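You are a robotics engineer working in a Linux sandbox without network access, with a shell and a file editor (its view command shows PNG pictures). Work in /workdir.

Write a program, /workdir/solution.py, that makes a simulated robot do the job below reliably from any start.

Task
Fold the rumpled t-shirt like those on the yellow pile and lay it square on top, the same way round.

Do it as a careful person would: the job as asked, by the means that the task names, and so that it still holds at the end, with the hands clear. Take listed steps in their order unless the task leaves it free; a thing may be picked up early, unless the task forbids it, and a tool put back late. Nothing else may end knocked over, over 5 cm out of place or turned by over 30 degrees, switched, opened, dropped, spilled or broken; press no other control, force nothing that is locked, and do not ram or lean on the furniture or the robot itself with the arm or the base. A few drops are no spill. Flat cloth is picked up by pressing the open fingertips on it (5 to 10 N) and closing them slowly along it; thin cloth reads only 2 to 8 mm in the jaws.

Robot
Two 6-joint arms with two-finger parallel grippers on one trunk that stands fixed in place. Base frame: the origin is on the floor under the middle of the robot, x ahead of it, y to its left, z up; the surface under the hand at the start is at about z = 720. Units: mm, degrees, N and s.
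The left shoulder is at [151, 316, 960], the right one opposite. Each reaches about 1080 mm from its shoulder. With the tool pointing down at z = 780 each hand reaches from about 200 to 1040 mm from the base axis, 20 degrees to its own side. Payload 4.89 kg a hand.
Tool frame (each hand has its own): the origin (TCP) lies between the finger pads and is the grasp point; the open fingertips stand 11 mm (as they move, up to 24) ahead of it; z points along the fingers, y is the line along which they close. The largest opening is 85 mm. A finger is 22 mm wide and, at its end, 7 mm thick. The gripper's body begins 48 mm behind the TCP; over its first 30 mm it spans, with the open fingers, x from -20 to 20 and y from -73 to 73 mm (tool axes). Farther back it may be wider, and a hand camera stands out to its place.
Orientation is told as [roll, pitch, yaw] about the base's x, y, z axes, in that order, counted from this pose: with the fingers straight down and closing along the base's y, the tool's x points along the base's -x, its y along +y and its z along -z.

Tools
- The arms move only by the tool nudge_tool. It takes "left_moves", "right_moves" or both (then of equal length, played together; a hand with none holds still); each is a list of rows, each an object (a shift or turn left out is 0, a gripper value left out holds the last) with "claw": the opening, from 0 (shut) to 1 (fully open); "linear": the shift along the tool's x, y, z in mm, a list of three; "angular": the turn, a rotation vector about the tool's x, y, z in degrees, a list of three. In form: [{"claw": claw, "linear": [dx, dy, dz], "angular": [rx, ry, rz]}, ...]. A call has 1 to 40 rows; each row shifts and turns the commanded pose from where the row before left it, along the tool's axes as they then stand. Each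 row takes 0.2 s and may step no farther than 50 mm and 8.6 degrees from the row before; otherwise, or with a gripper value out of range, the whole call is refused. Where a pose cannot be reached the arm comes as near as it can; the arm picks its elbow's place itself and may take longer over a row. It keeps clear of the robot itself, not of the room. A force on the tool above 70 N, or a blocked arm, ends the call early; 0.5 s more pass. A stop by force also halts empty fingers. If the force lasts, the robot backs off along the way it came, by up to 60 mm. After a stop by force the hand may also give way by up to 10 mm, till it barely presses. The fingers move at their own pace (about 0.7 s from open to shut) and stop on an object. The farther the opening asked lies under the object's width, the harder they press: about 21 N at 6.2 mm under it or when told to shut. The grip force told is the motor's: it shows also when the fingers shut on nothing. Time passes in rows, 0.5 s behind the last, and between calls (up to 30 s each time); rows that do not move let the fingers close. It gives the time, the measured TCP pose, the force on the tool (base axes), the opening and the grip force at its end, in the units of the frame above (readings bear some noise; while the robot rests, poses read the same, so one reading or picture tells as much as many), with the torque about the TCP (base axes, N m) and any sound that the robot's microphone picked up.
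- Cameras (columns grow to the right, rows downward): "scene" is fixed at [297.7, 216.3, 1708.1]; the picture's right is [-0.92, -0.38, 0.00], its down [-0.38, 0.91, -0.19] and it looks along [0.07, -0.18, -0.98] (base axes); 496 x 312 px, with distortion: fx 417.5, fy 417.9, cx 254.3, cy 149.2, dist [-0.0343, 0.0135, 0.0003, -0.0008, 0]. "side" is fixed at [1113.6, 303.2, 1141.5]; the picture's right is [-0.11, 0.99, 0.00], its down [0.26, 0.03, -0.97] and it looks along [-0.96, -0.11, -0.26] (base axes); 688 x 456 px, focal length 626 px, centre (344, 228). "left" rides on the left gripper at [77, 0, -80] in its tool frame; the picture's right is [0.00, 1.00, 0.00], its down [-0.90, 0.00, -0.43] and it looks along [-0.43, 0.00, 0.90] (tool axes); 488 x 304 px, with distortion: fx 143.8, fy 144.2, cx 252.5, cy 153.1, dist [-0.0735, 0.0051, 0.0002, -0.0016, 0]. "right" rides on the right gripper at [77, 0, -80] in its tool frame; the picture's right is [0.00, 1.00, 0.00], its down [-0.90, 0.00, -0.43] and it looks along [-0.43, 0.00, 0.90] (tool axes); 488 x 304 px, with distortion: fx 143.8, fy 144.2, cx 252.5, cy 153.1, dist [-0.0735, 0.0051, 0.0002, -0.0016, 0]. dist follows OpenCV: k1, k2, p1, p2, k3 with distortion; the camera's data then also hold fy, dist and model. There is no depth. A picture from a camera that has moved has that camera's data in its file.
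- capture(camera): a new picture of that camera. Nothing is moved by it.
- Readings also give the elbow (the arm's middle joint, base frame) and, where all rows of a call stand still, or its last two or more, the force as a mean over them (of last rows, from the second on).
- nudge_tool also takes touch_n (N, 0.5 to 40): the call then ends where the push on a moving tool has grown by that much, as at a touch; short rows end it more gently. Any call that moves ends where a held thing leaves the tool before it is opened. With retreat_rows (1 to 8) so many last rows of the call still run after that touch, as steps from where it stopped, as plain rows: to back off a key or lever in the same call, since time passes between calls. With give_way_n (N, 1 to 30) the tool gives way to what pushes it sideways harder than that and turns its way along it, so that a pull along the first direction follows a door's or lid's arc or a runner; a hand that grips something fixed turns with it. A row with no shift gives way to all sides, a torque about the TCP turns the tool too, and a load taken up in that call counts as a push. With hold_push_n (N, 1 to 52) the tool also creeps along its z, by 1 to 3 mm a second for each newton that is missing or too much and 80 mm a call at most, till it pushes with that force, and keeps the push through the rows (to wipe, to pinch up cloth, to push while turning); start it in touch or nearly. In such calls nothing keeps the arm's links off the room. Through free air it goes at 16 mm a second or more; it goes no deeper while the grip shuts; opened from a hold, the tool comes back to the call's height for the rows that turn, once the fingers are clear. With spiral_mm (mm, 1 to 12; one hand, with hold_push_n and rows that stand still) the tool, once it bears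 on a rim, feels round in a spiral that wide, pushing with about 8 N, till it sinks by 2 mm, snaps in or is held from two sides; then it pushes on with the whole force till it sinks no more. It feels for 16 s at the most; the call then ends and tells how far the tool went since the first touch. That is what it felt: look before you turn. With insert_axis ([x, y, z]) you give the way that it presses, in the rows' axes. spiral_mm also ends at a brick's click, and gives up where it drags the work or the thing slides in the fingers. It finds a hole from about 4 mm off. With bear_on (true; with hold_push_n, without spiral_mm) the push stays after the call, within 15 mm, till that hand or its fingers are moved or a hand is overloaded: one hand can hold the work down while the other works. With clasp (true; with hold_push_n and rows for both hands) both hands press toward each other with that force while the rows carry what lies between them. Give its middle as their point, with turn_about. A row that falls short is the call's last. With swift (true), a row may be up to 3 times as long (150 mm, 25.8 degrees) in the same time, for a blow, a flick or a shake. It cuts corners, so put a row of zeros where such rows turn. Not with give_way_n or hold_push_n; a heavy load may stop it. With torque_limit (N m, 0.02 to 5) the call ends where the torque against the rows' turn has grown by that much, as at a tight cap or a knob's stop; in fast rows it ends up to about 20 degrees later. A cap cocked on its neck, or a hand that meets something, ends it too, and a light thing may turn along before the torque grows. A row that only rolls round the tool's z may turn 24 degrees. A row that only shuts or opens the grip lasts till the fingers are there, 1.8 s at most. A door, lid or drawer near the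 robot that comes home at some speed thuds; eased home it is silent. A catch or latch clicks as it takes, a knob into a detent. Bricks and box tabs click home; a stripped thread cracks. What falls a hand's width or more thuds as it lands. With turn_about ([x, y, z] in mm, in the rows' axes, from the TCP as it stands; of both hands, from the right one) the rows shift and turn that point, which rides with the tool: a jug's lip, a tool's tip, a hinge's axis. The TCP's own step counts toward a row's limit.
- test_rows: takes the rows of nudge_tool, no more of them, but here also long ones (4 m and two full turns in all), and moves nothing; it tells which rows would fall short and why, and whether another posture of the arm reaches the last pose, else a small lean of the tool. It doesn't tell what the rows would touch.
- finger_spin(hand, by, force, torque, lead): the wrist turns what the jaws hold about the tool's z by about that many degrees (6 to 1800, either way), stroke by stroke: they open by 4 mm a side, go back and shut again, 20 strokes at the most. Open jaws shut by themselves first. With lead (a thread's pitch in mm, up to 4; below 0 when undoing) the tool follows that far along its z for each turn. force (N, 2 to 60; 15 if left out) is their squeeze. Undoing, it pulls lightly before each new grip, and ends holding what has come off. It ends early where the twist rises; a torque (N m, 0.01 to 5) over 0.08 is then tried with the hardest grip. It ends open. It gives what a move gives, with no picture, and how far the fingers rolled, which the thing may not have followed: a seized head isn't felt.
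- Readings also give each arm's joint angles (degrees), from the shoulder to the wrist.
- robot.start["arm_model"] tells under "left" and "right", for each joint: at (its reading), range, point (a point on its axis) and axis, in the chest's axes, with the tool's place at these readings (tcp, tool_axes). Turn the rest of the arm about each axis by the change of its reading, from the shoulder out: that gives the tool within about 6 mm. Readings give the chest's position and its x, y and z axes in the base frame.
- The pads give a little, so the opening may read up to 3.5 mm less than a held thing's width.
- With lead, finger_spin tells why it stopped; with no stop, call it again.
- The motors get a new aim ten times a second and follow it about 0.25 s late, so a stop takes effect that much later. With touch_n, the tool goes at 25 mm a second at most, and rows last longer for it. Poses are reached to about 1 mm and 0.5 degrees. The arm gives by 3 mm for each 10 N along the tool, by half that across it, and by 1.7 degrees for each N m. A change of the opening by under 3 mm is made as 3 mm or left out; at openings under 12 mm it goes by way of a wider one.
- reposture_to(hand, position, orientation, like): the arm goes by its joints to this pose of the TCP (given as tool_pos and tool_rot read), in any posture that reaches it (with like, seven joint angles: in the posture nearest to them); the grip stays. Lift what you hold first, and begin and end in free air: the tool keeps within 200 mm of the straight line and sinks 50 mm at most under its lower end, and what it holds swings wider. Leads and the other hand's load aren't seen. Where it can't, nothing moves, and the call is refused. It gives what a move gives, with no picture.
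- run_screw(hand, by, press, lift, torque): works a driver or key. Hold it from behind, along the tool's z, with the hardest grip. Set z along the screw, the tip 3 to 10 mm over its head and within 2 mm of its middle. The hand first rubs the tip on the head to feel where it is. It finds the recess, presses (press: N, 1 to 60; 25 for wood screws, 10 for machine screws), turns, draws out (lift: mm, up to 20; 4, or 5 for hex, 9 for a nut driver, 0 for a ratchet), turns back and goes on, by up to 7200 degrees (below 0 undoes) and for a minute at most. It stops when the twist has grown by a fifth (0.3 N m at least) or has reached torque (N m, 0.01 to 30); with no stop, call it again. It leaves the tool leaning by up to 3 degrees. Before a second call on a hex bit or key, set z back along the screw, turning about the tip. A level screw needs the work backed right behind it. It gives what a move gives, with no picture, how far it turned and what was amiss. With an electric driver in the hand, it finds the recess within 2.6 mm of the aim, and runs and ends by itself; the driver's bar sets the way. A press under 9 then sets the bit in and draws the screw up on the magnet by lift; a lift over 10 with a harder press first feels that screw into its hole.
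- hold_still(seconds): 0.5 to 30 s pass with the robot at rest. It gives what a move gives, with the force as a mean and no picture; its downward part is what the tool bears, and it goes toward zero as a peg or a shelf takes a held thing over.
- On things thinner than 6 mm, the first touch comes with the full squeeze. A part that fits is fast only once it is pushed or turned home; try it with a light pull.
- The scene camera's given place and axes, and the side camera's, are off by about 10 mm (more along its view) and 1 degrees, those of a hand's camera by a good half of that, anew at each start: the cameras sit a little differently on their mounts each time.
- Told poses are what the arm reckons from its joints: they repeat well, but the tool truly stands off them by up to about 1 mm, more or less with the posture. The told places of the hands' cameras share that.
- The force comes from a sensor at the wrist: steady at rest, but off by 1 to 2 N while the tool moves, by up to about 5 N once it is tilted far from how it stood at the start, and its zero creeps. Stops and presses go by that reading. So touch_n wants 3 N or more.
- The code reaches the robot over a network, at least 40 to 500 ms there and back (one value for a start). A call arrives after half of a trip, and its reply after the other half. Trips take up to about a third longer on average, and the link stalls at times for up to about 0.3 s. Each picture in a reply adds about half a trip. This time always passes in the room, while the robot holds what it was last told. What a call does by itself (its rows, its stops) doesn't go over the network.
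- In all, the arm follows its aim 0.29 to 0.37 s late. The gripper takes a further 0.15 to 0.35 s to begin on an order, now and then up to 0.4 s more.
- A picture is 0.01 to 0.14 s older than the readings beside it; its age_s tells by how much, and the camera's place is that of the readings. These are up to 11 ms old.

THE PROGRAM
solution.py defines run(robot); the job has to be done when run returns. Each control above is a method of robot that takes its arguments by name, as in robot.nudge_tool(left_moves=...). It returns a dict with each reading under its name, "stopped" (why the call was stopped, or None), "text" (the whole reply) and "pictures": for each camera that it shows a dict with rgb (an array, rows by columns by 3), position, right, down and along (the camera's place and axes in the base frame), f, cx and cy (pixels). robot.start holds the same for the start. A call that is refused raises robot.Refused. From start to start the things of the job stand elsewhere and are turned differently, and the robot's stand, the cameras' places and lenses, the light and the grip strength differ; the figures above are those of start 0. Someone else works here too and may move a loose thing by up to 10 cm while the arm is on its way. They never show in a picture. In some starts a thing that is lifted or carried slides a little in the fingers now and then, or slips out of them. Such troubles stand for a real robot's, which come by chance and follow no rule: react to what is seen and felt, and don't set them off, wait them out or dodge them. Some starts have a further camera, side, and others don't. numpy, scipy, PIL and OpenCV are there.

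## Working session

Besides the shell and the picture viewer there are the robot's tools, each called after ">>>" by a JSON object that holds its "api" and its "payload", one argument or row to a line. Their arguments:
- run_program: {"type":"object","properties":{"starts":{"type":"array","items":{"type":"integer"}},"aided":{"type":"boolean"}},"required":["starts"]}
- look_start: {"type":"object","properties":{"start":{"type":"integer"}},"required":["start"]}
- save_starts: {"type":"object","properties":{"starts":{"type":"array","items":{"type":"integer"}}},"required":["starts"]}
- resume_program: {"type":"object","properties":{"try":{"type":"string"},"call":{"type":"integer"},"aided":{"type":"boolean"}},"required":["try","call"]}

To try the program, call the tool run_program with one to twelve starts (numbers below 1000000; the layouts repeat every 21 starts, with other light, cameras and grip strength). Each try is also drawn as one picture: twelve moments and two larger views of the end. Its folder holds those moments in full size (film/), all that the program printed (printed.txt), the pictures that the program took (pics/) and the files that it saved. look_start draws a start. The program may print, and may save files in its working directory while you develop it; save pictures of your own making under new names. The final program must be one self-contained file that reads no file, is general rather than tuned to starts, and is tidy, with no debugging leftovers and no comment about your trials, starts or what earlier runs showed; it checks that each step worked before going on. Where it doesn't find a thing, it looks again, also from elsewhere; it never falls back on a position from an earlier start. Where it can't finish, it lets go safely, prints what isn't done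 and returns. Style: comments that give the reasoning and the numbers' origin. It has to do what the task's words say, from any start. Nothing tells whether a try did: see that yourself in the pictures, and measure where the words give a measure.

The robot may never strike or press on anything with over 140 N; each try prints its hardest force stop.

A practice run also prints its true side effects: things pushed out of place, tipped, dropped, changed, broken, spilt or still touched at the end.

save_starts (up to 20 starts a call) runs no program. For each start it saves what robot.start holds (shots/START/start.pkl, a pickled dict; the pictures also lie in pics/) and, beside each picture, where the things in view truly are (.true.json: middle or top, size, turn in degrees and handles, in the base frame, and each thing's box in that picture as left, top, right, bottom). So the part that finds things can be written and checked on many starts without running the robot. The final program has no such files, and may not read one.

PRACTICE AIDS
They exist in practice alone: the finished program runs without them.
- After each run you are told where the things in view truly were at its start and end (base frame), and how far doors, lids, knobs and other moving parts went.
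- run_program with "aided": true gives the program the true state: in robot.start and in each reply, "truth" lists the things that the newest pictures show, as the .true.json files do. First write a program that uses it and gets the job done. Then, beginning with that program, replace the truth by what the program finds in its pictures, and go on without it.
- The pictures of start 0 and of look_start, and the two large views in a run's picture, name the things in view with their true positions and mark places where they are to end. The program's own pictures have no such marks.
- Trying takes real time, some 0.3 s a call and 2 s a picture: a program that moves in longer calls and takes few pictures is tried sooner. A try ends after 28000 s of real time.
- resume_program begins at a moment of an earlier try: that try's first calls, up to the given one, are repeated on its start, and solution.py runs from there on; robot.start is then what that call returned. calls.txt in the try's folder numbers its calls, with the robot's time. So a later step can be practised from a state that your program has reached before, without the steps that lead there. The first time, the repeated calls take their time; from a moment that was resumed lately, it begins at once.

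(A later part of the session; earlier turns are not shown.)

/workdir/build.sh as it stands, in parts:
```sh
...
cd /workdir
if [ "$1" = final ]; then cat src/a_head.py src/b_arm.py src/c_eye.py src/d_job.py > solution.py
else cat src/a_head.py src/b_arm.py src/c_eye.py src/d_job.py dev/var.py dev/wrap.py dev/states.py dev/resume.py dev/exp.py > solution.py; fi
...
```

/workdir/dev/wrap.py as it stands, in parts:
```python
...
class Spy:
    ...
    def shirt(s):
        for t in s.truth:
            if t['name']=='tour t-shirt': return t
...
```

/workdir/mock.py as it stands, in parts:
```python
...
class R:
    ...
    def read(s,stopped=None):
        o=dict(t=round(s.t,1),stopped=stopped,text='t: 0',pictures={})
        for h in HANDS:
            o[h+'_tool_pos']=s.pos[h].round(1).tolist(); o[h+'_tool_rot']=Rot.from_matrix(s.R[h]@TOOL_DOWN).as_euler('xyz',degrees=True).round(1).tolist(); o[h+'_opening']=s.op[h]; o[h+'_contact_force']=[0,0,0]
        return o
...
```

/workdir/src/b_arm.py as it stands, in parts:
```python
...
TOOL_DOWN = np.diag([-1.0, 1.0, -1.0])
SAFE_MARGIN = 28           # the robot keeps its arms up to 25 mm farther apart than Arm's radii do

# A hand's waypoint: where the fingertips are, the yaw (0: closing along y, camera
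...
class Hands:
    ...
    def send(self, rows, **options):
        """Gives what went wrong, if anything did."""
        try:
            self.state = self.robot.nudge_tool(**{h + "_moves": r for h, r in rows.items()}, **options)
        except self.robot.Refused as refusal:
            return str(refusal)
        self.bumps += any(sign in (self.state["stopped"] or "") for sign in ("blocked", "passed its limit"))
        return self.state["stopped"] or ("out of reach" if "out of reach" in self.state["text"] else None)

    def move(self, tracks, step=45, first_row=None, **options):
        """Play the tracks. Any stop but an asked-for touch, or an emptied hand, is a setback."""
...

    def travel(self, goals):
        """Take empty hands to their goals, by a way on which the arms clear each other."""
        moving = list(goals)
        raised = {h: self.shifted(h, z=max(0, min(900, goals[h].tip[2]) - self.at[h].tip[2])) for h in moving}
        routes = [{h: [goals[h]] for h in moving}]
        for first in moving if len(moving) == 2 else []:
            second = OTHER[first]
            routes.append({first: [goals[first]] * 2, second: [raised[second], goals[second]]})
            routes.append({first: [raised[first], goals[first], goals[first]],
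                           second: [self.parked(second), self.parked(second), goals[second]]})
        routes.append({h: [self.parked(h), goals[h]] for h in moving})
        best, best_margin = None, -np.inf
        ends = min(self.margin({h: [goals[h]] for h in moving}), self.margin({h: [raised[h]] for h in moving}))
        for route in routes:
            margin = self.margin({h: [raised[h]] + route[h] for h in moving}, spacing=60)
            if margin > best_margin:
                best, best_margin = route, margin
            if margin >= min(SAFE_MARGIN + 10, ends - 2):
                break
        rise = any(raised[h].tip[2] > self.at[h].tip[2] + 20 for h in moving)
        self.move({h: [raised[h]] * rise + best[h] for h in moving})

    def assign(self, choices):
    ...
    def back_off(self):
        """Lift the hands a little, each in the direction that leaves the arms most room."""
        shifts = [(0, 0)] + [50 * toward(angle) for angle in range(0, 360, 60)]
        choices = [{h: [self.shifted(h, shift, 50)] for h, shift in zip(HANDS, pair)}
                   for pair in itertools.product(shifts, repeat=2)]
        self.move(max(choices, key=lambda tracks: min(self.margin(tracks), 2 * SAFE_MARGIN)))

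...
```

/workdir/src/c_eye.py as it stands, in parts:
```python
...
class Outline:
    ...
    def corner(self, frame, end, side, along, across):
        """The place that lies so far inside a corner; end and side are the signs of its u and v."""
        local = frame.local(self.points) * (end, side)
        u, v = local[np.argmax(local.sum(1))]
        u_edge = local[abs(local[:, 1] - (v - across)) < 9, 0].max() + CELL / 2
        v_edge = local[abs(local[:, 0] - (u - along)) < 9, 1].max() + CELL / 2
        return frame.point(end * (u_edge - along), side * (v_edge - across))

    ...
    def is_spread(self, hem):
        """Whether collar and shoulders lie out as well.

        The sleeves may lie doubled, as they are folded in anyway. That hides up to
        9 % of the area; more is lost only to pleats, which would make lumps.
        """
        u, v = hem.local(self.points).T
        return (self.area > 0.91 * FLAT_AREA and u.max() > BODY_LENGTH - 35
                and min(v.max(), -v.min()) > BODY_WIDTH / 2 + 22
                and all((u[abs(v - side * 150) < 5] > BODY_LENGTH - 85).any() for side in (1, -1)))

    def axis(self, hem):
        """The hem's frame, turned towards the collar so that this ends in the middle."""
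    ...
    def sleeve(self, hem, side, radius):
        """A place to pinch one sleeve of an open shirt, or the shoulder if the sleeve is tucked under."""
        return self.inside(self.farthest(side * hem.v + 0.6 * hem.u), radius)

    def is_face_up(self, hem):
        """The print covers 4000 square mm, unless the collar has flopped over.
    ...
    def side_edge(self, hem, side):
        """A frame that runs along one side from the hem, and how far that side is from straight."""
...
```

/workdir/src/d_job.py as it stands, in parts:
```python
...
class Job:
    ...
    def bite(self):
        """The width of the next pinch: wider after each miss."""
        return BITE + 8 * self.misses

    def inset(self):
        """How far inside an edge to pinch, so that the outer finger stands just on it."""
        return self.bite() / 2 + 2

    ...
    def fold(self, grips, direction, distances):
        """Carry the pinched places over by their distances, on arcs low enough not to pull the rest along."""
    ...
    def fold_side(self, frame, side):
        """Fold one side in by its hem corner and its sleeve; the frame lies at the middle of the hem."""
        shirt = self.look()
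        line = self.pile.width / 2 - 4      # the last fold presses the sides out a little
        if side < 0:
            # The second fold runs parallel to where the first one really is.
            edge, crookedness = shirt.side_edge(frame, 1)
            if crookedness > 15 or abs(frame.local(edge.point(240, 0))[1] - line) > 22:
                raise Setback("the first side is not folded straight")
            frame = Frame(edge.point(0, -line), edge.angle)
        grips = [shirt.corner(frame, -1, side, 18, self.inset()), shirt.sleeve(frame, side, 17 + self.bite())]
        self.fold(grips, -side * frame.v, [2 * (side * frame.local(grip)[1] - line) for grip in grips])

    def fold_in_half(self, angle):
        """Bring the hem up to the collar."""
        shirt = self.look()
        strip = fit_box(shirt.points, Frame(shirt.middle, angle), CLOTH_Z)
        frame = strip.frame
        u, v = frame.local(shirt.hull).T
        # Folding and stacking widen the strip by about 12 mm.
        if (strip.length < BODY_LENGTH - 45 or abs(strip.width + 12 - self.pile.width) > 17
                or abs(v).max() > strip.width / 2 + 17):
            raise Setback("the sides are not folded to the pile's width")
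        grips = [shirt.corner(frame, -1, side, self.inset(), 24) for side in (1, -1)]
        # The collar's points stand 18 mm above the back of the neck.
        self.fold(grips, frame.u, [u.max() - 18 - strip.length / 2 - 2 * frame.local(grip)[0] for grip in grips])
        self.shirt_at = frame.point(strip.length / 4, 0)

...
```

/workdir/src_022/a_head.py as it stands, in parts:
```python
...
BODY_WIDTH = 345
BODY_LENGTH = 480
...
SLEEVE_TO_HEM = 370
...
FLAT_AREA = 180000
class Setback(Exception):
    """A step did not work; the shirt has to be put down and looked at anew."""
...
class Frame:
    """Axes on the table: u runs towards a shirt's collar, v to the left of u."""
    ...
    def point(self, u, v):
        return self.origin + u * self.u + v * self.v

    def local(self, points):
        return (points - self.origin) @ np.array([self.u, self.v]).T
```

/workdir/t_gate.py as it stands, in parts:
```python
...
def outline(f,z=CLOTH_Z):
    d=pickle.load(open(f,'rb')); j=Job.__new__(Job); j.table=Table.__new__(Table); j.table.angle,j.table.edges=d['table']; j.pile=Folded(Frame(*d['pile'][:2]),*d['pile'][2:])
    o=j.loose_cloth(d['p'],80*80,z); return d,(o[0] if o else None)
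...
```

```bash
cd /workdir; cat t_slv.py; cat t_gate.py; ls runs | tail -30; cat dev/var.py; cat dev/wrap.py | head -150
```

```text
from t_gate import *
def K(d):
    t=[x for x in d['truth'] if x['name']=='tour t-shirt'][0]; return np.array(t['own_corners']+[t['neck']])
rows=[]
for run in sys.argv[1:]:
    fs=sorted(glob.glob(run+'/look_*.pkl')); tags=[re.search(r'look_\d+_(.*)_(left|right|side|scene)',f)[1] for f in fs]
    for i,f in enumerate(fs):
        if tags[i]=='fold_side' and tags[i-1]=='flatten':
            j=i
            while j<len(fs) and tags[j]!='flatten': j+=1
            seq=list(zip(tags[i:j],fs[i:j])); fa=[g for t,g in seq if t=='fault_on_pile']; fh=[g for t,g in seq if t=='fold_in_half']
            if not fh: continue
            d,o=outline(fs[i]); hem=o.hem()
            if not hem or not o.is_spread(hem): continue
            hem=o.axis(hem); k0=hem.local(K(d)[:,:2])
            d1,o1=outline(fh[0]); s=fit_box(o1.points,Frame(o1.middle,hem.angle),722); k1=s.frame.local(K(d1)[:,:2])
            k3=None
            if fa: d3=pickle.load(open(fa[1],'rb')); P=Frame(*d3['pile'][:2]); k3=P.local(K(d3)[:,:2])
            u,v=hem.local(o.points).T
            for side in(1,-1):
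                k=2+int(np.argmax(side*k0[2:4,1])); g=hem.local(o.sleeve(hem,side,45))
                rows.append((side*g[1],run[5:].replace('start','s'),side,g[0],(side*v).max(),(side*v>BODY_WIDTH/2+8).sum()*4,k0[k,0],side*k0[k,1],side*k1[k,1],-side*k3[k,1] if fa else np.nan,np.linalg.norm(k0[k]-g)))
for r in sorted(rows): print('grip v %3.0f %-9s %2d u %3.0f reach %3.0f area %5.0f | tip %3.0f %3.0f -> strip %4.0f pile %4.0f | grip-tip %3.0f'%r) if r[0]<205 or abs(r[8])>60 else 0
print(len(rows)); R=np.array([r[8:10] for r in rows if r[0]>=205]); print(np.nanmean(R,0),np.nanstd(R,0),np.nanmax(abs(R),0))
import sys,pickle,glob,re,cv2,numpy as np
exec(''.join(open('/workdir/src/'+f).read() for f in('a_head.py','b_arm.py','c_eye.py','d_job.py')))
from mont import mont
def outline(f,z=CLOTH_Z):
    d=pickle.load(open(f,'rb')); j=Job.__new__(Job); j.table=Table.__new__(Table); j.table.angle,j.table.edges=d['table']; j.pile=Folded(Frame(*d['pile'][:2]),*d['pile'][2:])
    o=j.loose_cloth(d['p'],80*80,z); return d,(o[0] if o else None)
def crop(d,c,r,res,z):
    X,Y=np.meshgrid(np.arange(c[0]+r,c[0]-r,-res),np.arange(c[1]+r,c[1]-r,-res),indexing='ij')
    return top_view(d['p'],z,np.stack([X,Y],-1)).clip(0,255).astype(np.uint8)[...,::-1].copy()
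if __name__=='__main__':
  ims=[];labs=[]
  for run in sys.argv[2:]:
    fs=sorted(glob.glob(run+'/look_*.pkl')); tags=[re.search(r'look_\d+_(.*)_(left|right|side|scene)',f)[1] for f in fs]
    res=re.findall(r"<fault_on_pile>.*(\[[^\[]*\])\)",open(run+'/log.txt').read())
    for i,f in enumerate(fs):
        if tags[i]=='fold_side' and tags[i-1]=='flatten':
            j=i
            while j<len(fs) and tags[j]!='flatten': j+=1
            seq=list(zip(tags[i:j],fs[i:j])); st=[g for t,g in seq if t=='stack']; fa=[g for t,g in seq if t=='fault_on_pile']
            d,o=outline(fs[i-1]); hem=o.hem()
            if not hem: continue
            u,v=hem.local(o.points).T
            ar=[int((s*v>BODY_WIDTH/2+8).sum()*4) for s in(1,-1)]; us=np.arange(35,200,12.)
            w=np.median(edge_profile(hem.local(o.points),1,1,us)-edge_profile(hem.local(o.points),1,-1,us))
            r=res.pop(0) if fa and res else ''
            print(run[5:],fs[i-1][-20:-4],'area',int(o.area),'sleeves',ar,'reach',int(v.max()),int(-v.min()),'len',int(u.max()),'w',int(w),r)
            row=[crop(d,o.middle,290,2,722)]
            if st: d2,o2=outline(st[-1],TABLE_Z+14); row.append(crop(d2,o2.middle,174,1.2,745))
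            else: row.append(row[0]*0)
            if fa: d3=pickle.load(open(fa[1] if len(fa)>1 else fa[0],'rb')); row.append(crop(d3,d3['pile'][0],174,1.2,790))
            else: row.append(row[0]*0)
            ims.append(np.hstack([cv2.resize(x,(290,290)) for x in row])); labs.append(run[5:].replace('start','s')+' %d %d'%tuple(ar))
  cv2.imwrite(sys.argv[1],mont(ims,3,0.74,labs))
021_start115
021_start118
021_start130
021_start134
021_start151
021_start155
022_start168
022_start171
022_start172
022_start173
022_start176
022_start177
022_start182
022_start184
022_start193
022_start197
022_start214
022_start218
023_start234
023_start235
023_start236
023_start238
023_start239
023_start241
023_start243
023_start247
023_start248
023_start249
023_start250
023_start251
DEV_LIMIT=950
SCAN=True
FRESH=None
REDO=()


# ======================= development wrapper =======================
import time as _time, pickle as _pickle, sys as _sys, traceback as _tb
_LOG=open('log.txt','a')
def log(*a): print(*a,file=_LOG,flush=True)
def _stack():
    f=_sys._getframe(2); names=[]
    while f:
        n=f.f_code.co_name
        if f.f_code.co_filename==_stack.__code__.co_filename and n not in('run','_run','send','<listcomp>','<dictcomp>','capture','picture','<lambda>','call','traced','<module>'): names.append(n)
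        f=f.f_back
    return names[::-1]
def _i(a): return str(np.round(a).astype(int).tolist()).replace(' ','')
class Spy:
    def __init__(s,r):
        s.r=r; s.start=r.start; s.Refused=r.Refused; s.n=0; s.t0=_time.time(); s.truth=r.start.get('truth') or []; s.o=r.start; s.job=None
    def shirt(s):
        for t in s.truth:
            if t['name']=='tour t-shirt': return t
    def nudge_tool(s,**k):
        o=s.r.nudge_tool(**k); s.n+=1; s.o=o
        n=max(len(k.get(h+'_moves',[])) for h in HANDS)
        log(f"#{s.n} {'.'.join(_stack()[-3:])}[{n}] t={o['t']} w={_time.time()-s.t0:.0f}",(o.get('stopped') or '')[:60],*[f"{h[0]}:{_i(o[h+'_tool_pos'])}{_i(o[h+'_tool_rot'])} o{o[h+'_opening']} F{_i(o[h+'_contact_force'])}" for h in HANDS if h+'_moves' in k])
        extra=[l[:200] for l in o['text'].split('\n') if not l.startswith(('stop','t:','left_','right_','chest','left joints','right joints','taken'))]
        if extra: log('    !!',extra)
        return o
    def capture(s,camera,tag=None):
        o=s.r.capture(camera=camera); s.n+=1; s.truth=o.get('truth') or []
        st=[n for n in _stack() if n not in('view_over','look','views_of_print','insist')]; tag=tag or (st[-1] if st else 'end'); t=s.shirt()
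        log(f'#{s.n} LOOK {camera} {tag}',_i(np.array(t['own_corners']+[t['neck']])) if t else '',t['lies_open'] if t else '',t['top_z'] if t else '')
        p=o['pictures'][camera]
        _pickle.dump(dict(p=remounted(balanced(p),s.job.mounts[camera]) if camera in HANDS else p,truth=s.truth,table=s.job.table and (s.job.table.angle,s.job.table.edges),pile=s.job.pile and (s.job.pile.frame.origin,s.job.pile.frame.angle,s.job.pile.length,s.job.pile.width,s.job.pile.top),mounts=s.job.mounts),open(f'look_{s.n:03d}_{tag}_{camera}.pkl','wb'))
        return o
def _trace(cls,name,fmt=None):
    f=getattr(cls,name)
    def traced(self,*a,**k):
        try: r=f(self,*a,**k)
        except Setback as e:
            log(f'  <{name}> SETBACK',e); raise
        if fmt: log(f'  <{name}>',fmt(self,r,*a))
        return r
    setattr(cls,name,traced)
_trace(Hands,'tauten',lambda s,r,*a:round(r))
_trace(Hands,'pinch')
_trace(Hands,'move')
_trace(Hands,'assign',lambda s,r,*a:(round(r[1]) if r[0] else None,r[0] and {h:(_i(t[0].tip),round(t[0].yaw),_i(t[-1].tip)) for h,t in r[0].items()}))
_trace(Job,'survey',lambda s,r,*a:(round(s.table.angle,1),_i(s.table.edges),{h:np.round(m,1).tolist() for h,m in s.mounts.items()},'pile',_i(s.pile.frame.origin),round(s.pile.frame.angle,1),round(s.pile.length),round(s.pile.width),s.pile.top))
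_trace(Job,'place',lambda s,r,*a:(_i(r.origin),round(r.angle)))
_trace(Outline,'hem',lambda s,r:r and (_i(r.origin),round(r.angle,1),'spread',s.is_spread(r),'up',s.is_face_up(r),'ink',s.print_area,'area',s.area))
_trace(Outline,'sleeves',lambda s,r:r and _i(r))
_trace(Outline,'hem_corners',lambda s,r:r and _i(r))
_trace(Outline,'side_edge',lambda s,r,f,*a:(np.round(f.local(np.array([r[0].point(30,0),r[0].point(400,0)]))[:,1]).tolist(),round(r[1])))
_trace(Job,'check_pile',lambda s,r:(_i(s.pile.frame.origin),round(s.pile.frame.angle,1),round(s.pile.length),round(s.pile.width),s.pile.top))
_SEEN={}
_vp,_fp,_mf=Job.views_of_print,find_print,Folded.misfit
def views_of_print(s,m):
    r=_vp(s,m); _SEEN['h']=(r[1]-(s.pile.top if s.pile else 0),r[2]); _SEEN['m']=(); return r
Job.views_of_print=views_of_print
def find_print(*a):
    r=_fp(*a); _SEEN['p']=(r[1],); return r
def misfit(s,points,e):
    l=np.sort(s.frame.local(points),0); (foot,right),(collar,left)=(-l[10],l[-10])-vec(s.length,s.width)/2
    _SEEN['m']=(*s.frame.local(e.origin),wrap(e.angle-s.frame.angle),collar,foot,left,right); return _mf(s,points,e)
Folded.misfit=misfit
Job.seen=property(lambda s:_SEEN['h']+_SEEN['p']+_SEEN['m'])
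_trace(Outline,'creases',lambda s,r,b:round(float(r),3))
_trace(Job,'fault_on_pile',lambda s,r:(r,'h,agree,match,along,across,angle,collar,foot,left,right',np.round(s.seen,2).tolist()))
_trace(Outline,'axis',lambda s,r,h:round(r.angle-h.angle,1))
_open=Job.open_further
def open_further(s,shirt,hem,in_place):
    log('  <open>',s.lays,int(shirt.area),bool(hem),bool(in_place)); return _open(s,shirt,hem,in_place)
Job.open_further=open_further
for _n in('slide_pile','return_pile','take_off_pile','fold_side','fold_in_half','stack','flatten','stretch_out','take'): _trace(Job,_n)
_fit=fit_box
def fit_box(points,frame,top):
    b=_fit(points,frame,top); l=b.frame.local(points); us=np.linspace(-b.length/2+25,b.length/2-45,4)
    log('  <box>',_i(b.frame.origin),round(b.frame.angle,1),round(b.length),round(b.width),'out',round(b.distance(points).max()),'widths',_i(np.nan_to_num(edge_profile(l,1,1,us)-edge_profile(l,1,-1,us))))
    return b
_HEAPS={374:0,443:1,391:2,361:3,527:4,449:5,413:6,353:7,467:8,375:9,363:10,399:11,394:12,400:13,370:14,423:15,397:16,373:17,421:18,478:19,479:20}
_run=run
def _piles(spy): log('PILE',[(_i(x['centre']),x['yaw']) for x in spy.truth if x['name'].startswith('folded')])
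def run(robot):
    global TIME_LIMIT
    spy=Spy(robot); t=spy.shirt()
    layout=t and _HEAPS.get(int(round(t['centre'][0])))
    log('layout',layout); TIME_LIMIT=DEV_LIMIT
    init=Job.__init__
    def _init(self,r): init(self,r); spy.job=self
    Job.__init__=_init
    fault=Job.fault_on_pile; redone=[]
    def _fault(self):
        r=fault(self); print(round(spy.o['t']),r,np.round(self.seen,2).tolist()); _piles(spy)
        if layout in REDO and not r and not redone: redone.append(1); return 'forced redo'
        if SCAN: scan(self,spy,self.pile.frame.origin,790)
        return r
    Job.fault_on_pile=_fault
    try:
        if FRESH and layout in (4,8): FRESH(Job(spy),spy)
        else: _run(spy)
    except Exception:
        log(_tb.format_exc()); print(_tb.format_exc()[-400:])
```

```bash
cd /workdir; timeout 550 python3 t_slv.py runs/02[0-3]_start* 2>&1 | tail -60
```

```text
grip v 147 022_s172  -1 u 414 reach 192 area   628 | tip 344 167 -> strip   92 pile   95 | grip-tip  72
grip v 149 022_s177  -1 u 424 reach 209 area  2124 | tip 346 164 -> strip  131 pile  nan | grip-tip  79
grip v 164 023_s234  -1 u 384 reach 208 area  1780 | tip 308 188 -> strip   95 pile  109 | grip-tip  80
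grip v 165 022_s173  -1 u 402 reach 203 area  1536 | tip 332 164 -> strip   73 pile   77 | grip-tip  70
grip v 174 021_s111   1 u 403 reach 204 area  2168 | tip 381 154 -> strip   52 pile   67 | grip-tip  30
grip v 175 023_s239  -1 u 412 reach 203 area  2620 | tip 389 159 -> strip   34 pile   49 | grip-tip  28
grip v 178 023_s250   1 u 408 reach 201 area  1116 | tip 412 146 -> strip  -29 pile  -31 | grip-tip  32
grip v 179 023_s251  -1 u 392 reach 214 area  3356 | tip 352 150 -> strip   76 pile   70 | grip-tip  49
grip v 181 021_s111  -1 u 379 reach 231 area  4244 | tip 329 220 -> strip   66 pile   63 | grip-tip  64
grip v 181 023_s251   1 u 401 reach 219 area  4096 | tip 362 168 -> strip   48 pile   54 | grip-tip  41
grip v 182 021_s111  -1 u 375 reach 208 area  3080 | tip 328 179 -> strip   86 pile   90 | grip-tip  47
grip v 184 021_s115  -1 u 376 reach 223 area  4684 | tip 333 175 -> strip   43 pile   47 | grip-tip  44
grip v 185 022_s168  -1 u 398 reach 223 area  4316 | tip 367 183 -> strip   48 pile   62 | grip-tip  31
grip v 186 021_s151  -1 u 393 reach 209 area  1836 | tip 405 163 -> strip   -4 pile  nan | grip-tip  26
grip v 186 021_s111   1 u 401 reach 211 area  1960 | tip 417 156 -> strip   18 pile   20 | grip-tip  34
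grip v 188 021_s106  -1 u 358 reach 212 area  1840 | tip 343 208 -> strip   -1 pile   -7 | grip-tip  26
grip v 189 021_s113   1 u 397 reach 212 area  2356 | tip 405 169 -> strip  -28 pile  -29 | grip-tip  22
grip v 189 023_s235  -1 u 355 reach 214 area  1612 | tip 355 201 -> strip   22 pile   23 | grip-tip  12
grip v 190 022_s177  -1 u 370 reach 214 area  1924 | tip 381 211 -> strip   -9 pile    6 | grip-tip  24
grip v 191 021_s115  -1 u 336 reach 219 area  1696 | tip 335 212 -> strip   28 pile   38 | grip-tip  21
grip v 192 022_s168   1 u 396 reach 216 area  2660 | tip 414 178 -> strip  -30 pile  -40 | grip-tip  23
grip v 193 023_s236  -1 u 397 reach 216 area  2840 | tip 401 166 -> strip    8 pile    0 | grip-tip  27
grip v 196 022_s193  -1 u 392 reach 218 area  4612 | tip 380 181 -> strip   41 pile   48 | grip-tip  19
grip v 196 022_s184   1 u 359 reach 228 area  2964 | tip 352 219 -> strip    4 pile  nan | grip-tip  24
grip v 196 022_s193   1 u 388 reach 220 area  2660 | tip 406 183 -> strip  -37 pile  -21 | grip-tip  22
grip v 199 023_s239   1 u 345 reach 222 area  3024 | tip 350 208 -> strip    1 pile   24 | grip-tip  10
grip v 199 021_s115   1 u 378 reach 222 area  3404 | tip 379 209 -> strip   21 pile   11 | grip-tip  10
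grip v 201 022_s182  -1 u 326 reach 225 area  2816 | tip 320 223 -> strip    9 pile    7 | grip-tip  23
grip v 204 023_s249  -1 u 345 reach 229 area  3156 | tip 347 224 -> strip  -14 pile  -16 | grip-tip  20
grip v 234 023_s238  -1 u 360 reach 259 area  7532 | tip 377 250 -> strip  -62 pile  -67 | grip-tip  23
82
[-25.93882982 -23.59580008] [16.89658994 18.77106407] [62.06068512 67.40763685]
```

```bash
cd /workdir; cat > t_slv2.py <<'E'
from t_gate import *
for run in sys.argv[1:]:
    fs=[f for f in sorted(glob.glob(run+'/look_*.pkl'))]; tags=[re.search(r'look_\d+_(.*)_(left|right|side|scene)',f)[1] for f in fs]
    out=[]
    for i,f in enumerate(fs):
        if tags[i]=='flatten' and (i+1==len(fs) or int(fs[i+1].split('look_')[1][:3])>int(f.split('look_')[1][:3])+2 or tags[i+1]!='flatten'):
            d,o=outline(f)
            hem=o and o.hem()
            if not hem: out.append('-'); continue
            g=[s*hem.local(o.sleeve(hem,s,45))[1] for s in (1,-1)]
            out.append('%s%s(%d,%d)'%('U' if o.is_face_up(hem) else 'D','S' if o.is_spread(hem) else 'x',*g))
    print(run[5:],' '.join(out))
E
timeout 570 python3 t_slv2.py runs/02[1-3]_start* 2>&1 | tail -60
```

```text
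021_start106 - - Ux(246,231) DS(212,189) - - - - - Dx(228,245) US(189,242) DS(244,226)
021_start107 - - Ux(233,237) DS(216,212)
021_start109 - - Ux(222,203) Ux(189,198) US(238,221) DS(227,219) - - Ux(244,237) - Ux(242,248) Dx(187,166)
021_start111 - - Dx(253,236) US(221,244) DS(191,176) - Dx(188,166) DS(186,168)
021_start112 - Dx(249,238) US(206,242) DS(243,232)
021_start113 - - - - - - - US(166,218) US(179,186) DS(192,215)
021_start115 - Ux(247,239) US(189,221) US(230,199) DS(235,191) - DS(208,176)
021_start118 - Dx(244,242) US(217,223) DS(240,236) - - - - Dx(190,172) - - Ux(242,246) DS(241,210)
021_start130 - - Dx(113,127) Dx(108,137) Dx(128,139) Dx(130,142) Dx(126,142) Dx(124,146) Dx(120,146) - - Ux(110,130) Ux(82,122) Dx(84,101) Dx(69,103) Dx(73,107) Dx(75,102)
021_start134 - - - - Ux(152,188) US(178,230) Dx(195,216)
021_start151 - - Ux(218,155) Ux(237,159) DS(225,184) - - Ux(248,232) DS(216,224)
021_start155 - - - - -
022_start168 - Dx(249,219) US(218,236) DS(192,183)
022_start171 - Dx(226,244) US(189,235) DS(222,222) - Dx(234,251) US(230,227) DS(221,230)
022_start172 - - - - - - - Dx(168,181) Ux(239,215) Dx(207,119) Ux(143,235) Dx(223,149) Ux(172,234) Dx(231,154) - Ux(148,226) Dx(226,139) Ux(145,236) DS(216,155)
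022_start173 - - Ux(249,236) Dx(226,110) Ux(146,228) Dx(222,153) Ux(179,237) DS(202,172)
022_start176 - - - Ux(233,235) DS(233,201)
022_start177 - - - Ux(166,224) Dx(200,148) Ux(158,235) DS(210,158) - - - - - - - - Ux(235,253) DS(211,186)
022_start182 - - Ux(172,217) Ux(199,180) US(201,188) DS(237,186)
022_start184 - - - - - Dx(232,135) Dx(165,167) Ux(232,226) Dx(187,169) Ux(196,237) DS(207,216) - - - Dx(239,223) US(216,208) DS(202,236)
022_start193 - - Dx(253,212) US(207,207) DS(197,194)
022_start197 - - Dx(220,189) Ux(230,247) DS(213,221)
022_start214 - - - - - - - - Ux(195,221) Dx(181,213) Ux(219,254) Dx(152,198) Ux(213,179) - Ux(220,116) Ux(175,121)
022_start218 - - Ux(228,240) DS(214,212)
023_start234 - Dx(234,248) US(238,221) DS(233,161)
023_start235 - - Dx(223,157) US(226,212) DS(223,227) DS(225,228) - - Ux(242,230) US(190,180) DS(202,192)
023_start236 - - Ux(258,236) Ux(190,170) Dx(185,206) US(183,238) DS(239,194)
023_start238 - - Ux(245,233) US(194,182) Dx(208,204) Ux(220,236) US(206,229) Dx(214,198) - - - US(167,221) DS(214,225)
023_start239 - - - - Ux(182,235) US(195,179) DS(189,187)
023_start241 - - Dx(251,234) US(214,235) DS(246,224)
023_start243 - - Ux(119,168) - Dx(250,244) US(205,247) DS(241,240)
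023_start247 - - Ux(248,235) US(187,184) DS(216,242)
023_start248 - - Dx(247,226) Ux(175,236) - Ux(189,225) Ux(183,180) Ux(236,235) DS(196,192) Ux(156,201) Dx(241,175) - - - Dx(250,234) US(218,224) DS(236,235)
023_start249 - Ux(241,226) US(183,232) DS(246,174) - - Ux(245,235) US(183,242) DS(233,203)
023_start250 - - - Ux(177,229) DS(174,226) US(210,229) DS(190,211)
023_start251 - - Dx(234,233) Ux(160,232) Dx(252,188) US(186,232) DS(210,231) - Dx(249,232) DS(232,245) US(197,210) DS(180,180)
```

```bash
cd /workdir; grep -n -B3 -A7 "would meet" runs/02[23]_*/log.txt | cut -c1-260 | head -120
```

```text
runs/022_start177/log.txt-217-  <open> [] 89524 False False
runs/022_start177/log.txt-218-  <assign> (301, {'right': ('[757,47,724]', 11, '[757,47,724]')})
runs/022_start177/log.txt-219-#152 pinch.travel.move[15] t=434.7 w=3521  r:[660,-74,909][0,0,8] o44.4 F[0,-1,0]
runs/022_start177/log.txt:220:    !! ['right hand out of reach, approached as far as the arm can: row 12 (row 12: the arm would meet the other arm; short by 34.0 mm and 1.0 degrees)']
runs/022_start177/log.txt-221-  <move> SETBACK out of reach
runs/022_start177/log.txt-222-  <pinch> SETBACK out of reach
runs/022_start177/log.txt-223-  <take> SETBACK out of reach
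runs/022_start177/log.txt-224-  <flatten> SETBACK out of reach
runs/022_start177/log.txt-225-#153 work.recover[1] t=436.4 w=3523  l:[601,23,1138][0,10,0] o42.3 F[0,0,0] r:[660,-74,909][0,0,8] o44.4 F[0,0,0]
runs/022_start177/log.txt-226-#154 recover.back_off.move[2] t=437.9 w=3524  l:[626,68,1188][0,10,0] o42.3 F[-1,-1,0] r:[635,-118,959][0,0,8] o44.4 F[0,0,0]
runs/022_start177/log.txt-227-#155 view_over.travel.move[10] t=440.8 w=3527  l:[603,22,1137][0,10,0] o85.2 F[0,0,0] r:[382,-440,1083][0,0,0] o85.2 F[0,0,0]
--
runs/022_start177/log.txt-230-  <open> [] 89256 False False
runs/022_start177/log.txt-231-  <assign> (301, {'right': ('[758,45,724]', 10, '[758,45,724]')})
runs/022_start177/log.txt-232-#157 pinch.travel.move[15] t=445.8 w=3535  r:[682,-53,891][0,0,8] o44.1 F[0,-1,0]
runs/022_start177/log.txt:233:    !! ['right hand out of reach, approached as far as the arm can: row 13 (row 13: the arm would meet the other arm; short by 43.0 mm and 1.0 degrees)']
runs/022_start177/log.txt-234-  <move> SETBACK out of reach
runs/022_start177/log.txt-235-  <pinch> SETBACK out of reach
runs/022_start177/log.txt-236-  <take> SETBACK out of reach
runs/022_start177/log.txt-237-  <flatten> SETBACK out of reach
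runs/022_start177/log.txt-238-#158 work.recover[1] t=447.6 w=3538  l:[603,22,1136][0,10,0] o42.3 F[0,0,0] r:[682,-53,891][0,0,8] o44.1 F[0,-1,0]
runs/022_start177/log.txt-239-#159 recover.back_off.move[2] t=449.8 w=3541  l:[626,66,1188][0,10,0] o42.3 F[-1,-1,0] r:[657,-95,941][0,0,8] o44.1 F[0,0,0]
runs/022_start177/log.txt-240-#160 view_over.travel.move[11] t=452.8 w=3544  l:[602,22,1137][0,10,0] o85.2 F[0,0,0] r:[380,-439,1085][0,0,0] o84.9 F[0,0,0]
--
runs/022_start177/log.txt-243-  <open> [] 89312 False False
runs/022_start177/log.txt-244-  <assign> (301, {'right': ('[758,47,724]', 11, '[758,47,724]')})
runs/022_start177/log.txt-245-#162 pinch.travel.move[15] t=457.9 w=3552  r:[680,-55,896][0,0,9] o44.1 F[0,-1,0]
runs/022_start177/log.txt:246:    !! ['right hand out of reach, approached as far as the arm can: row 13 (row 13: the arm would meet the other arm; short by 44.0 mm and 1.0 degrees)']
runs/022_start177/log.txt-247-  <move> SETBACK out of reach
runs/022_start177/log.txt-248-  <pinch> SETBACK out of reach
runs/022_start177/log.txt-249-  <take> SETBACK out of reach
runs/022_start177/log.txt-250-  <flatten> SETBACK out of reach
runs/022_start177/log.txt-251-#163 work.recover[1] t=459.7 w=3554  l:[603,22,1137][0,10,0] o42.3 F[0,-1,0] r:[680,-54,896][0,0,9] o44.1 F[0,0,0]
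runs/022_start177/log.txt-252-#164 recover.back_off.move[2] t=461.9 w=3556  l:[627,66,1188][0,10,0] o42.3 F[0,-1,-1] r:[656,-97,946][0,0,9] o44.1 F[0,0,0]
runs/022_start177/log.txt-253-#165 view_over.travel.move[11] t=464.9 w=3560  l:[601,23,1138][0,10,0] o85.2 F[0,0,0] r:[380,-439,1084][0,0,0] o85.2 F[0,0,0]
--
runs/022_start177/log.txt-256-  <open> [] 89172 False False
runs/022_start177/log.txt-257-  <assign> (301, {'right': ('[757,45,724]', 11, '[757,45,724]')})
runs/022_start177/log.txt-258-#167 pinch.travel.move[15] t=469.9 w=3567  r:[683,-49,891][0,0,8] o44.1 F[0,0,0]
runs/022_start177/log.txt:259:    !! ['right hand out of reach, approached as far as the arm can: row 13 (row 13: the arm would meet the other arm; short by 38.0 mm and 1.0 degrees)']
runs/022_start177/log.txt-260-  <move> SETBACK out of reach
runs/022_start177/log.txt-261-  <pinch> SETBACK out of reach
runs/022_start177/log.txt-262-  <take> SETBACK out of reach
runs/022_start177/log.txt-263-  <flatten> SETBACK out of reach
runs/022_start177/log.txt-264-#168 work.recover[1] t=471.5 w=3569  l:[601,23,1138][0,10,0] o42.9 F[0,0,0] r:[683,-49,891][0,0,8] o44.1 F[0,0,0]
runs/022_start177/log.txt-265-#169 recover.back_off.move[2] t=473.7 w=3572  l:[625,66,1187][0,10,0] o42.9 F[0,-1,0] r:[658,-91,942][0,0,8] o44.1 F[0,0,0]
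runs/022_start177/log.txt-266-#170 view_over.travel.move[11] t=476.8 w=3576  l:[603,25,1137][0,10,0] o85.2 F[0,-1,0] r:[380,-440,1085][0,0,0] o85.2 F[0,0,-1]
--
runs/022_start177/log.txt-269-  <open> [] 89652 False False
runs/022_start177/log.txt-270-  <assign> (301, {'right': ('[757,47,724]', 11, '[757,47,724]')})
runs/022_start177/log.txt-271-#172 pinch.travel.move[15] t=481.3 w=3583  r:[684,-48,892][0,0,9] o44.4 F[0,0,0]
runs/022_start177/log.txt:272:    !! ['right hand out of reach, approached as far as the arm can: row 13 (row 13: the arm would meet the other arm; short by 40.0 mm and 1.0 degrees)']
runs/022_start177/log.txt-273-  <move> SETBACK out of reach
runs/022_start177/log.txt-274-  <pinch> SETBACK out of reach
runs/022_start177/log.txt-275-  <take> SETBACK out of reach
runs/022_start177/log.txt-276-  <flatten> SETBACK out of reach
runs/022_start177/log.txt-277-#173 work.recover[1] t=483.6 w=3586  l:[603,25,1138][0,10,0] o42.3 F[0,0,-1] r:[684,-49,892][0,0,9] o41.7 F[0,0,0]
runs/022_start177/log.txt-278-#174 recover.back_off.move[2] t=485.2 w=3588  l:[628,68,1188][0,10,0] o42.3 F[-1,0,-1] r:[658,-92,942][0,0,9] o41.7 F[0,0,0]
runs/022_start177/log.txt-279-#175 view_over.travel.move[11] t=488.3 w=3592  l:[601,22,1137][0,10,0] o84.9 F[0,-1,0] r:[379,-439,1084][0,0,0] o85.2 F[0,0,0]
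--
runs/022_start177/log.txt-282-  <open> [] 89120 False False
runs/022_start177/log.txt-283-  <assign> (301, {'right': ('[757,45,724]', 11, '[757,45,724]')})
runs/022_start177/log.txt-284-#177 pinch.travel.move[15] t=492.5 w=3599  r:[686,-49,892][0,0,8] o44.4 F[0,0,0]
runs/022_start177/log.txt:285:    !! ['right hand out of reach, approached as far as the arm can: row 13 (row 13: the arm would meet the other arm; short by 38.0 mm and 1.0 degrees)']
runs/022_start177/log.txt-286-  <move> SETBACK out of reach
runs/022_start177/log.txt-287-  <pinch> SETBACK out of reach
runs/022_start177/log.txt-288-  <take> SETBACK out of reach
runs/022_start177/log.txt-289-  <flatten> SETBACK out of reach
runs/022_start177/log.txt-290-#178 work.recover[1] t=494.8 w=3602  l:[602,22,1138][0,10,0] o42.3 F[0,-1,0] r:[686,-49,893][0,0,8] o44.4 F[0,0,0]
runs/022_start177/log.txt-291-#179 recover.back_off.move[2] t=496.1 w=3604  l:[627,67,1188][0,10,0] o42.3 F[0,0,-1] r:[662,-93,942][0,0,8] o44.4 F[0,0,-1]
runs/022_start177/log.txt-292-#180 view_over.travel.move[11] t=499.2 w=3608  l:[602,22,1137][0,10,0] o85.2 F[0,0,0] r:[381,-439,1085][0,0,0] o85.2 F[0,0,0]
--
runs/022_start197/log.txt-206-  <assign> (301, {'left': ('[807,-31,790]', -43, '[807,-31,790]')})
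runs/022_start197/log.txt-207-#150 pinch.travel.move[13] t=486.1 w=3468  l:[806,-31,912][0,0,-43] o42.0 F[0,0,1]
runs/022_start197/log.txt-208-#151 take.pinch.move[3] t=487.2 w=3470  l:[806,-31,884][0,0,-43] o42.0 F[0,0,1]
runs/022_start197/log.txt:209:    !! ['left hand out of reach, approached as far as the arm can: row 1 (row 1: the arm would meet the other arm; short by 4.0 mm and 0.0 degrees)']
runs/022_start197/log.txt-210-  <move> SETBACK out of reach
runs/022_start197/log.txt-211-  <pinch> SETBACK out of reach
runs/022_start197/log.txt-212-  <take> SETBACK out of reach
runs/022_start197/log.txt-213-  <take_off_pile> SETBACK out of reach
runs/022_start197/log.txt-214-#152 work.recover[1] t=488.8 w=3472  l:[806,-31,884][0,0,-43] o42.0 F[-1,0,1] r:[700,-90,978][4,20,-140] o42.8 F[0,0,0]
runs/022_start197/log.txt-215-#153 recover.back_off.move[2] t=490.3 w=3474  l:[831,13,934][0,0,-43] o42.0 F[-1,0,0] r:[725,-134,1029][4,20,-140] o42.8 F[0,0,0]
runs/022_start197/log.txt-216-#154 view_over.travel.move[18] t=494.9 w=3482  l:[380,256,1087][0,0,0] o84.8 F[0,0,1] r:[539,-80,1138][0,10,0] o85.2 F[0,-1,1]
--
runs/023_start235/log.txt-169-  <take> SETBACK stopped in row 5 (left hand): the held thing left the tool; the commanded pose is now the measured one
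runs/023_start235/log.txt-170-  <fold_side> SETBACK stopped in row 5 (left hand): the held thing left the tool; the commanded pose is now the measured one
runs/023_start235/log.txt-171-#111 view_over.travel.move[17] t=326.6 w=3407  l:[472,-300,893][0,0,-4] o28.2 F[-2,0,0] r:[828,-240,923][0,0,-4] o28.5 F[0,0,0]
runs/023_start235/log.txt:172:    !! ['left hand out of reach, approached as far as the arm can: row 3 (row 3: the arm would meet the other arm; short by 32.0 mm and 0.0 degrees)']
runs/023_start235/log.txt-173-  <move> SETBACK out of reach
runs/023_start235/log.txt-174-  <fold_side> SETBACK out of reach
runs/023_start235/log.txt-175-#112 work.recover[1] t=327.9 w=3409  l:[472,-300,893][0,0,-4] o42.2 F[-2,0,0] r:[828,-240,924][0,0,-4] o42.2 F[0,0,0]
runs/023_start235/log.txt-176-#113 recover.back_off.move[2] t=329.1 w=3411  l:[496,-256,942][0,0,-4] o41.9 F[-2,0,0] r:[778,-240,973][0,0,-4] o42.2 F[0,0,0]
runs/023_start235/log.txt-177-#114 view_over.travel.move[13] t=332.5 w=3415  l:[378,260,1087][0,0,0] o85.1 F[-2,0,0] r:[678,-72,1138][0,10,0] o85.1 F[0,-1,0]
runs/023_start235/log.txt-178-#115 LOOK right flatten [[849,83,722],[837,-250,729],[452,-321,726],[461,168,725],[380,-54,722]] 0.95 745.0
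runs/023_start235/log.txt-179-  <hem> ('[846,-85]', np.float64(178.5), 'spread', True, 'up', False, 'ink', np.float64(0.0), 'area', 175220.0)
--
runs/023_start248/log.txt-276-#181 relay.lay.move[13] t=578.4 w=5597  l:[325,-146,752][0,0,0] o4.3 F[2,2,7] r:[755,-147,751][0,0,0] o4.1 F[-1,0,0]
runs/023_start248/log.txt-277-#182 release.let_go.move[6] t=582.0 w=5625  l:[323,-178,819][0,0,0] o24.4 F[0,0,0] r:[756,-176,820][0,0,0] o23.9 F[0,0,0]
runs/023_start248/log.txt-278-#183 view_over.travel.move[14] t=583.5 w=5630  l:[324,-178,893][0,0,0] o24.4 F[0,0,1] r:[756,-177,923][0,0,0] o23.9 F[0,0,0]
runs/023_start248/log.txt:279:    !! ['left hand out of reach, approached as far as the arm can: row 3 (row 3: the arm would meet the other arm; short by 31.0 mm and 0.0 degrees)']
runs/023_start248/log.txt-280-  <move> SETBACK out of reach
runs/023_start248/log.txt-281-  <flatten> SETBACK out of reach
runs/023_start248/log.txt-282-#184 work.recover[1] t=585.3 w=5632  l:[324,-178,893][0,0,0] o42.4 F[0,0,1] r:[756,-177,923][0,0,0] o42.0 F[0,0,-1]
runs/023_start248/log.txt-283-#185 recover.back_off.move[2] t=586.7 w=5634  l:[324,-178,943][0,0,0] o42.4 F[0,0,1] r:[706,-177,973][0,0,0] o42.0 F[0,0,0]
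runs/023_start248/log.txt-284-#186 view_over.travel.move[10] t=589.7 w=5638  l:[612,29,1139][0,10,0] o85.3 F[0,-1,1] r:[380,-439,1082][0,0,0] o85.3 F[0,0,0]
runs/023_start248/log.txt-285-#187 LOOK left flatten [[315,147,724],[654,167,725],[768,-156,729],[327,-178,743],[519,-26,732]] 0.68 756.0
runs/023_start248/log.txt-286-  <hem> ('[486,159]', np.float64(-86.4), 'spread', False, 'up', np.False_, 'ink', np.float64(36.0), 'area', 118536.0)
--
runs/023_start249/log.txt-136-#99 fold_side.fold.move[14] t=322.6 w=3268  l:[804,28,751][0,0,-6] o2.8 F[1,0,2] r:[469,152,753][0,0,-6] o2.5 F[1,0,2]
runs/023_start249/log.txt-137-#100 release.let_go.move[6] t=325.5 w=3301  l:[809,58,823][0,0,-6] o24.1 F[0,0,0] r:[474,182,823][0,0,-6] o24.4 F[0,0,0]
runs/023_start249/log.txt-138-#101 view_over.travel.move[18] t=327.1 w=3304  l:[809,58,924][0,0,-6] o24.1 F[0,0,0] r:[474,182,895][0,0,-6] o24.4 F[0,0,0]
runs/023_start249/log.txt:139:    !! ['right hand out of reach, approached as far as the arm can: row 3 (row 3: the arm would meet the other arm; short by 29.0 mm and 0.0 degrees)']
runs/023_start249/log.txt-140-  <move> SETBACK out of reach
runs/023_start249/log.txt-141-  <fold_side> SETBACK out of reach
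runs/023_start249/log.txt-142-#102 work.recover[1] t=329.0 w=3306  l:[809,58,924][0,0,-6] o42.8 F[1,0,0] r:[474,182,895][0,0,-6] o42.3 F[0,0,0]
runs/023_start249/log.txt-143-#103 recover.back_off.move[2] t=330.5 w=3309  l:[784,101,973][0,0,-6] o42.8 F[0,0,0] r:[449,139,944][0,0,-6] o42.3 F[0,0,0]
runs/023_start249/log.txt-144-#104 view_over.travel.move[14] t=334.5 w=3315  l:[658,76,1138][0,10,0] o85.1 F[1,0,0] r:[378,-439,1087][0,0,0] o85.1 F[0,0,-1]
runs/023_start249/log.txt-145-#105 LOOK left flatten [[827,234,743],[821,52,731],[470,159,742],[465,306,724],[351,110,722]] 0.69 755.0
runs/023_start249/log.txt-146-  <hem> None
--
```

```bash
cd /workdir; cp -r src src_023; python3 - <<'E'
import re
def sub(f,a,b):
    s=open(f).read(); assert s.count(a)==1,(f,a); open(f,'w').write(s.replace(a,b))
B,C,D='src/b_arm.py','src/c_eye.py','src/d_job.py'
sub(B,'''SAFE_MARGIN = 28           # the robot keeps its arms up to 25 mm farther apart than Arm's radii do
''','''SAFE_MARGIN = 28           # the robot keeps its arms some 25 mm farther apart than Arm's radii do
OUT_OF_REACH = "out of reach"
''')
sub(B,'''("out of reach" if "out of reach" in self.state["text"] else None)''','''(OUT_OF_REACH if OUT_OF_REACH in self.state["text"] else None)''')
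sub(B,'''    def travel(self, goals):
        """Take empty hands to their goals, by a way on which the arms clear each other."""
        moving''','''    def route(self, goals):
        """Tracks to the goals on which the arms clear each other and the pile."""
        moving''')
sub(B,'''        self.move({h: [raised[h]] * rise + best[h] for h in moving})
''','''        return {h: [raised[h]] * rise + best[h] for h in moving}

    def travel(self, goals):
        """Take empty hands to their goals. If the robot finds the arms too close, make room and go on."""
        try:
            self.move(self.route(goals))
        except Setback as trouble:
            if self.held or str(trouble) != OUT_OF_REACH:
                raise
            self.back_off()
            self.move(self.route(goals))
''')
sub(C,'''        The sleeves may lie doubled, as they are folded in anyway. That hides up to
        9 % of the area; more is lost only to pleats, which would make lumps.
        """
        u, v = hem.local(self.points).T
        return (self.area > 0.91 * FLAT_AREA and u.max() > BODY_LENGTH - 35
                and min(v.max(), -v.min()) > BODY_WIDTH / 2 + 22
''','''        The sleeves may lie doubled, as they are folded in anyway. That hides up to
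        9 % of the area; more is lost only to pleats, which would make lumps. But a
        sleeve that cannot be pinched beyond the body's side would stick out when folded.
        """
        u, v = hem.local(self.points).T
        return (self.area > 0.91 * FLAT_AREA and u.max() > BODY_LENGTH - 35
                and min(v.max(), -v.min()) > BODY_WIDTH / 2 + 22
                and all(side * hem.local(self.sleeve(hem, side, 45))[1] > BODY_WIDTH / 2 for side in (1, -1))
''')
sub(D,'''        line = self.pile.width / 2 - 4      # the last fold presses the sides out a little
        if side < 0:
            # The second fold runs parallel to where the first one really is.
            edge, crookedness = shirt.side_edge(frame, 1)
            if crookedness > 15 or abs(frame.local(edge.point(240, 0))[1] - line) > 22:
                raise Setback("the first side is not folded straight")
            frame = Frame(edge.point(0, -line), edge.angle)
        grips = [shirt.corner(frame, -1, side, 18, self.inset()), shirt.sleeve(frame, side, 17 + self.bite())]
        self.fold(grips, -side * frame.v, [2 * (side * frame.local(grip)[1] - line) for grip in grips])
''','''        # In stacking the sides unroll, by about 13 mm at the hem and 2 mm at the sleeves, hence a taper.
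        half, taper = self.pile.width / 2 - 13, np.degrees(11 / SLEEVE_TO_HEM)
        line = Frame(frame.point(0, half), frame.angle + taper)
        if side < 0:
            # The second fold mirrors the first one as it really lies.
            edge, crookedness = shirt.side_edge(frame, 1)
            if crookedness > 15 or abs(line.local(edge.point(BODY_LENGTH / 2, 0))[1]) > 22:
                raise Setback("the first side is not folded straight")
            frame = Frame(edge.point(0, -half), edge.angle - taper)
            line = Frame(frame.point(0, -half), frame.angle - taper)
        grips = [shirt.corner(frame, -1, side, 18, self.inset()), shirt.sleeve(frame, side, 17 + self.bite())]
        self.fold(grips, -side * line.v, [2 * side * line.local(grip)[1] for grip in grips])
''')
sub(D,'''        # Folding and stacking widen the strip by about 12 mm.
        if (strip.length < BODY_LENGTH - 45 or abs(strip.width + 12 - self.pile.width) > 17
                or abs(v).max() > strip.width / 2 + 17):''','''        # Folding and stacking widen the strip by about 16 mm.
        if (strip.length < BODY_LENGTH - 45 or abs(strip.width + 16 - self.pile.width) > 17
                or abs(v).max() > strip.width / 2 + 19):''')
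sub(D,"grips = [shirt.corner(frame, -1, side, self.inset(), 24) for side in (1, -1)]","grips = [shirt.corner(frame, -1, side, self.inset(), 21) for side in (1, -1)]")
E
./build.sh; cat mockall.sh; grep -h "<box>" runs/023_*/log.txt | cut -c1-120 | awk '$5>400 || $4>400' | head -40
```

```text
1718 solution.py
f=$1; shift
for l in "$@"; do echo "== $l $f"; python3 mock.py $l $f 2>&1 | grep -v "^table\|shoulders\|^The shirt\|^\[\|None$" | tail -6; grep -E "<assign>" tmp/mock/log.txt | sed 's/, .*//; s/.*(//' | tr '\n' ' '; grep "<place>" tmp/mock/log.txt | sed 's/.*>//' | tr -d "'\n"; echo; grep SETBACK tmp/mock/log.txt | head -3; if grep -q Traceback tmp/mock/log.txt; then break; fi; done
  <box> [546,24] -174.3 479 194 out 9 widths [191,199,189,184]
  <box> [614,-69] 177.8 471 196 out 12 widths [190,200,196,200]
  <box> [618,-89] -178.8 481 205 out 8 widths [184,208,206,197]
  <box> [557,58] -178.6 475 202 out 9 widths [190,202,202,200]
  <box> [514,25] 174.4 473 194 out 17 widths [175,191,197,196]
  <box> [604,-56] 180.4 481 200 out 7 widths [196,198,200,192]
  <box> [553,120] 177.5 476 190 out 9 widths [178,192,194,190]
  <box> [534,27] 161.6 478 191 out 8 widths [183,196,190,186]
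  <box> [559,20] 180.2 480 194 out 7 widths [182,196,196,194]
  <box> [558,66] -175.5 474 191 out 12 widths [185,191,194,189]
  <box> [584,75] 179.8 470 205 out 12 widths [184,208,206,198]
  <box> [557,30] 181.8 472 198 out 12 widths [170,194,198,202]
  <box> [549,40] -177.9 477 200 out 13 widths [194,200,200,190]
```

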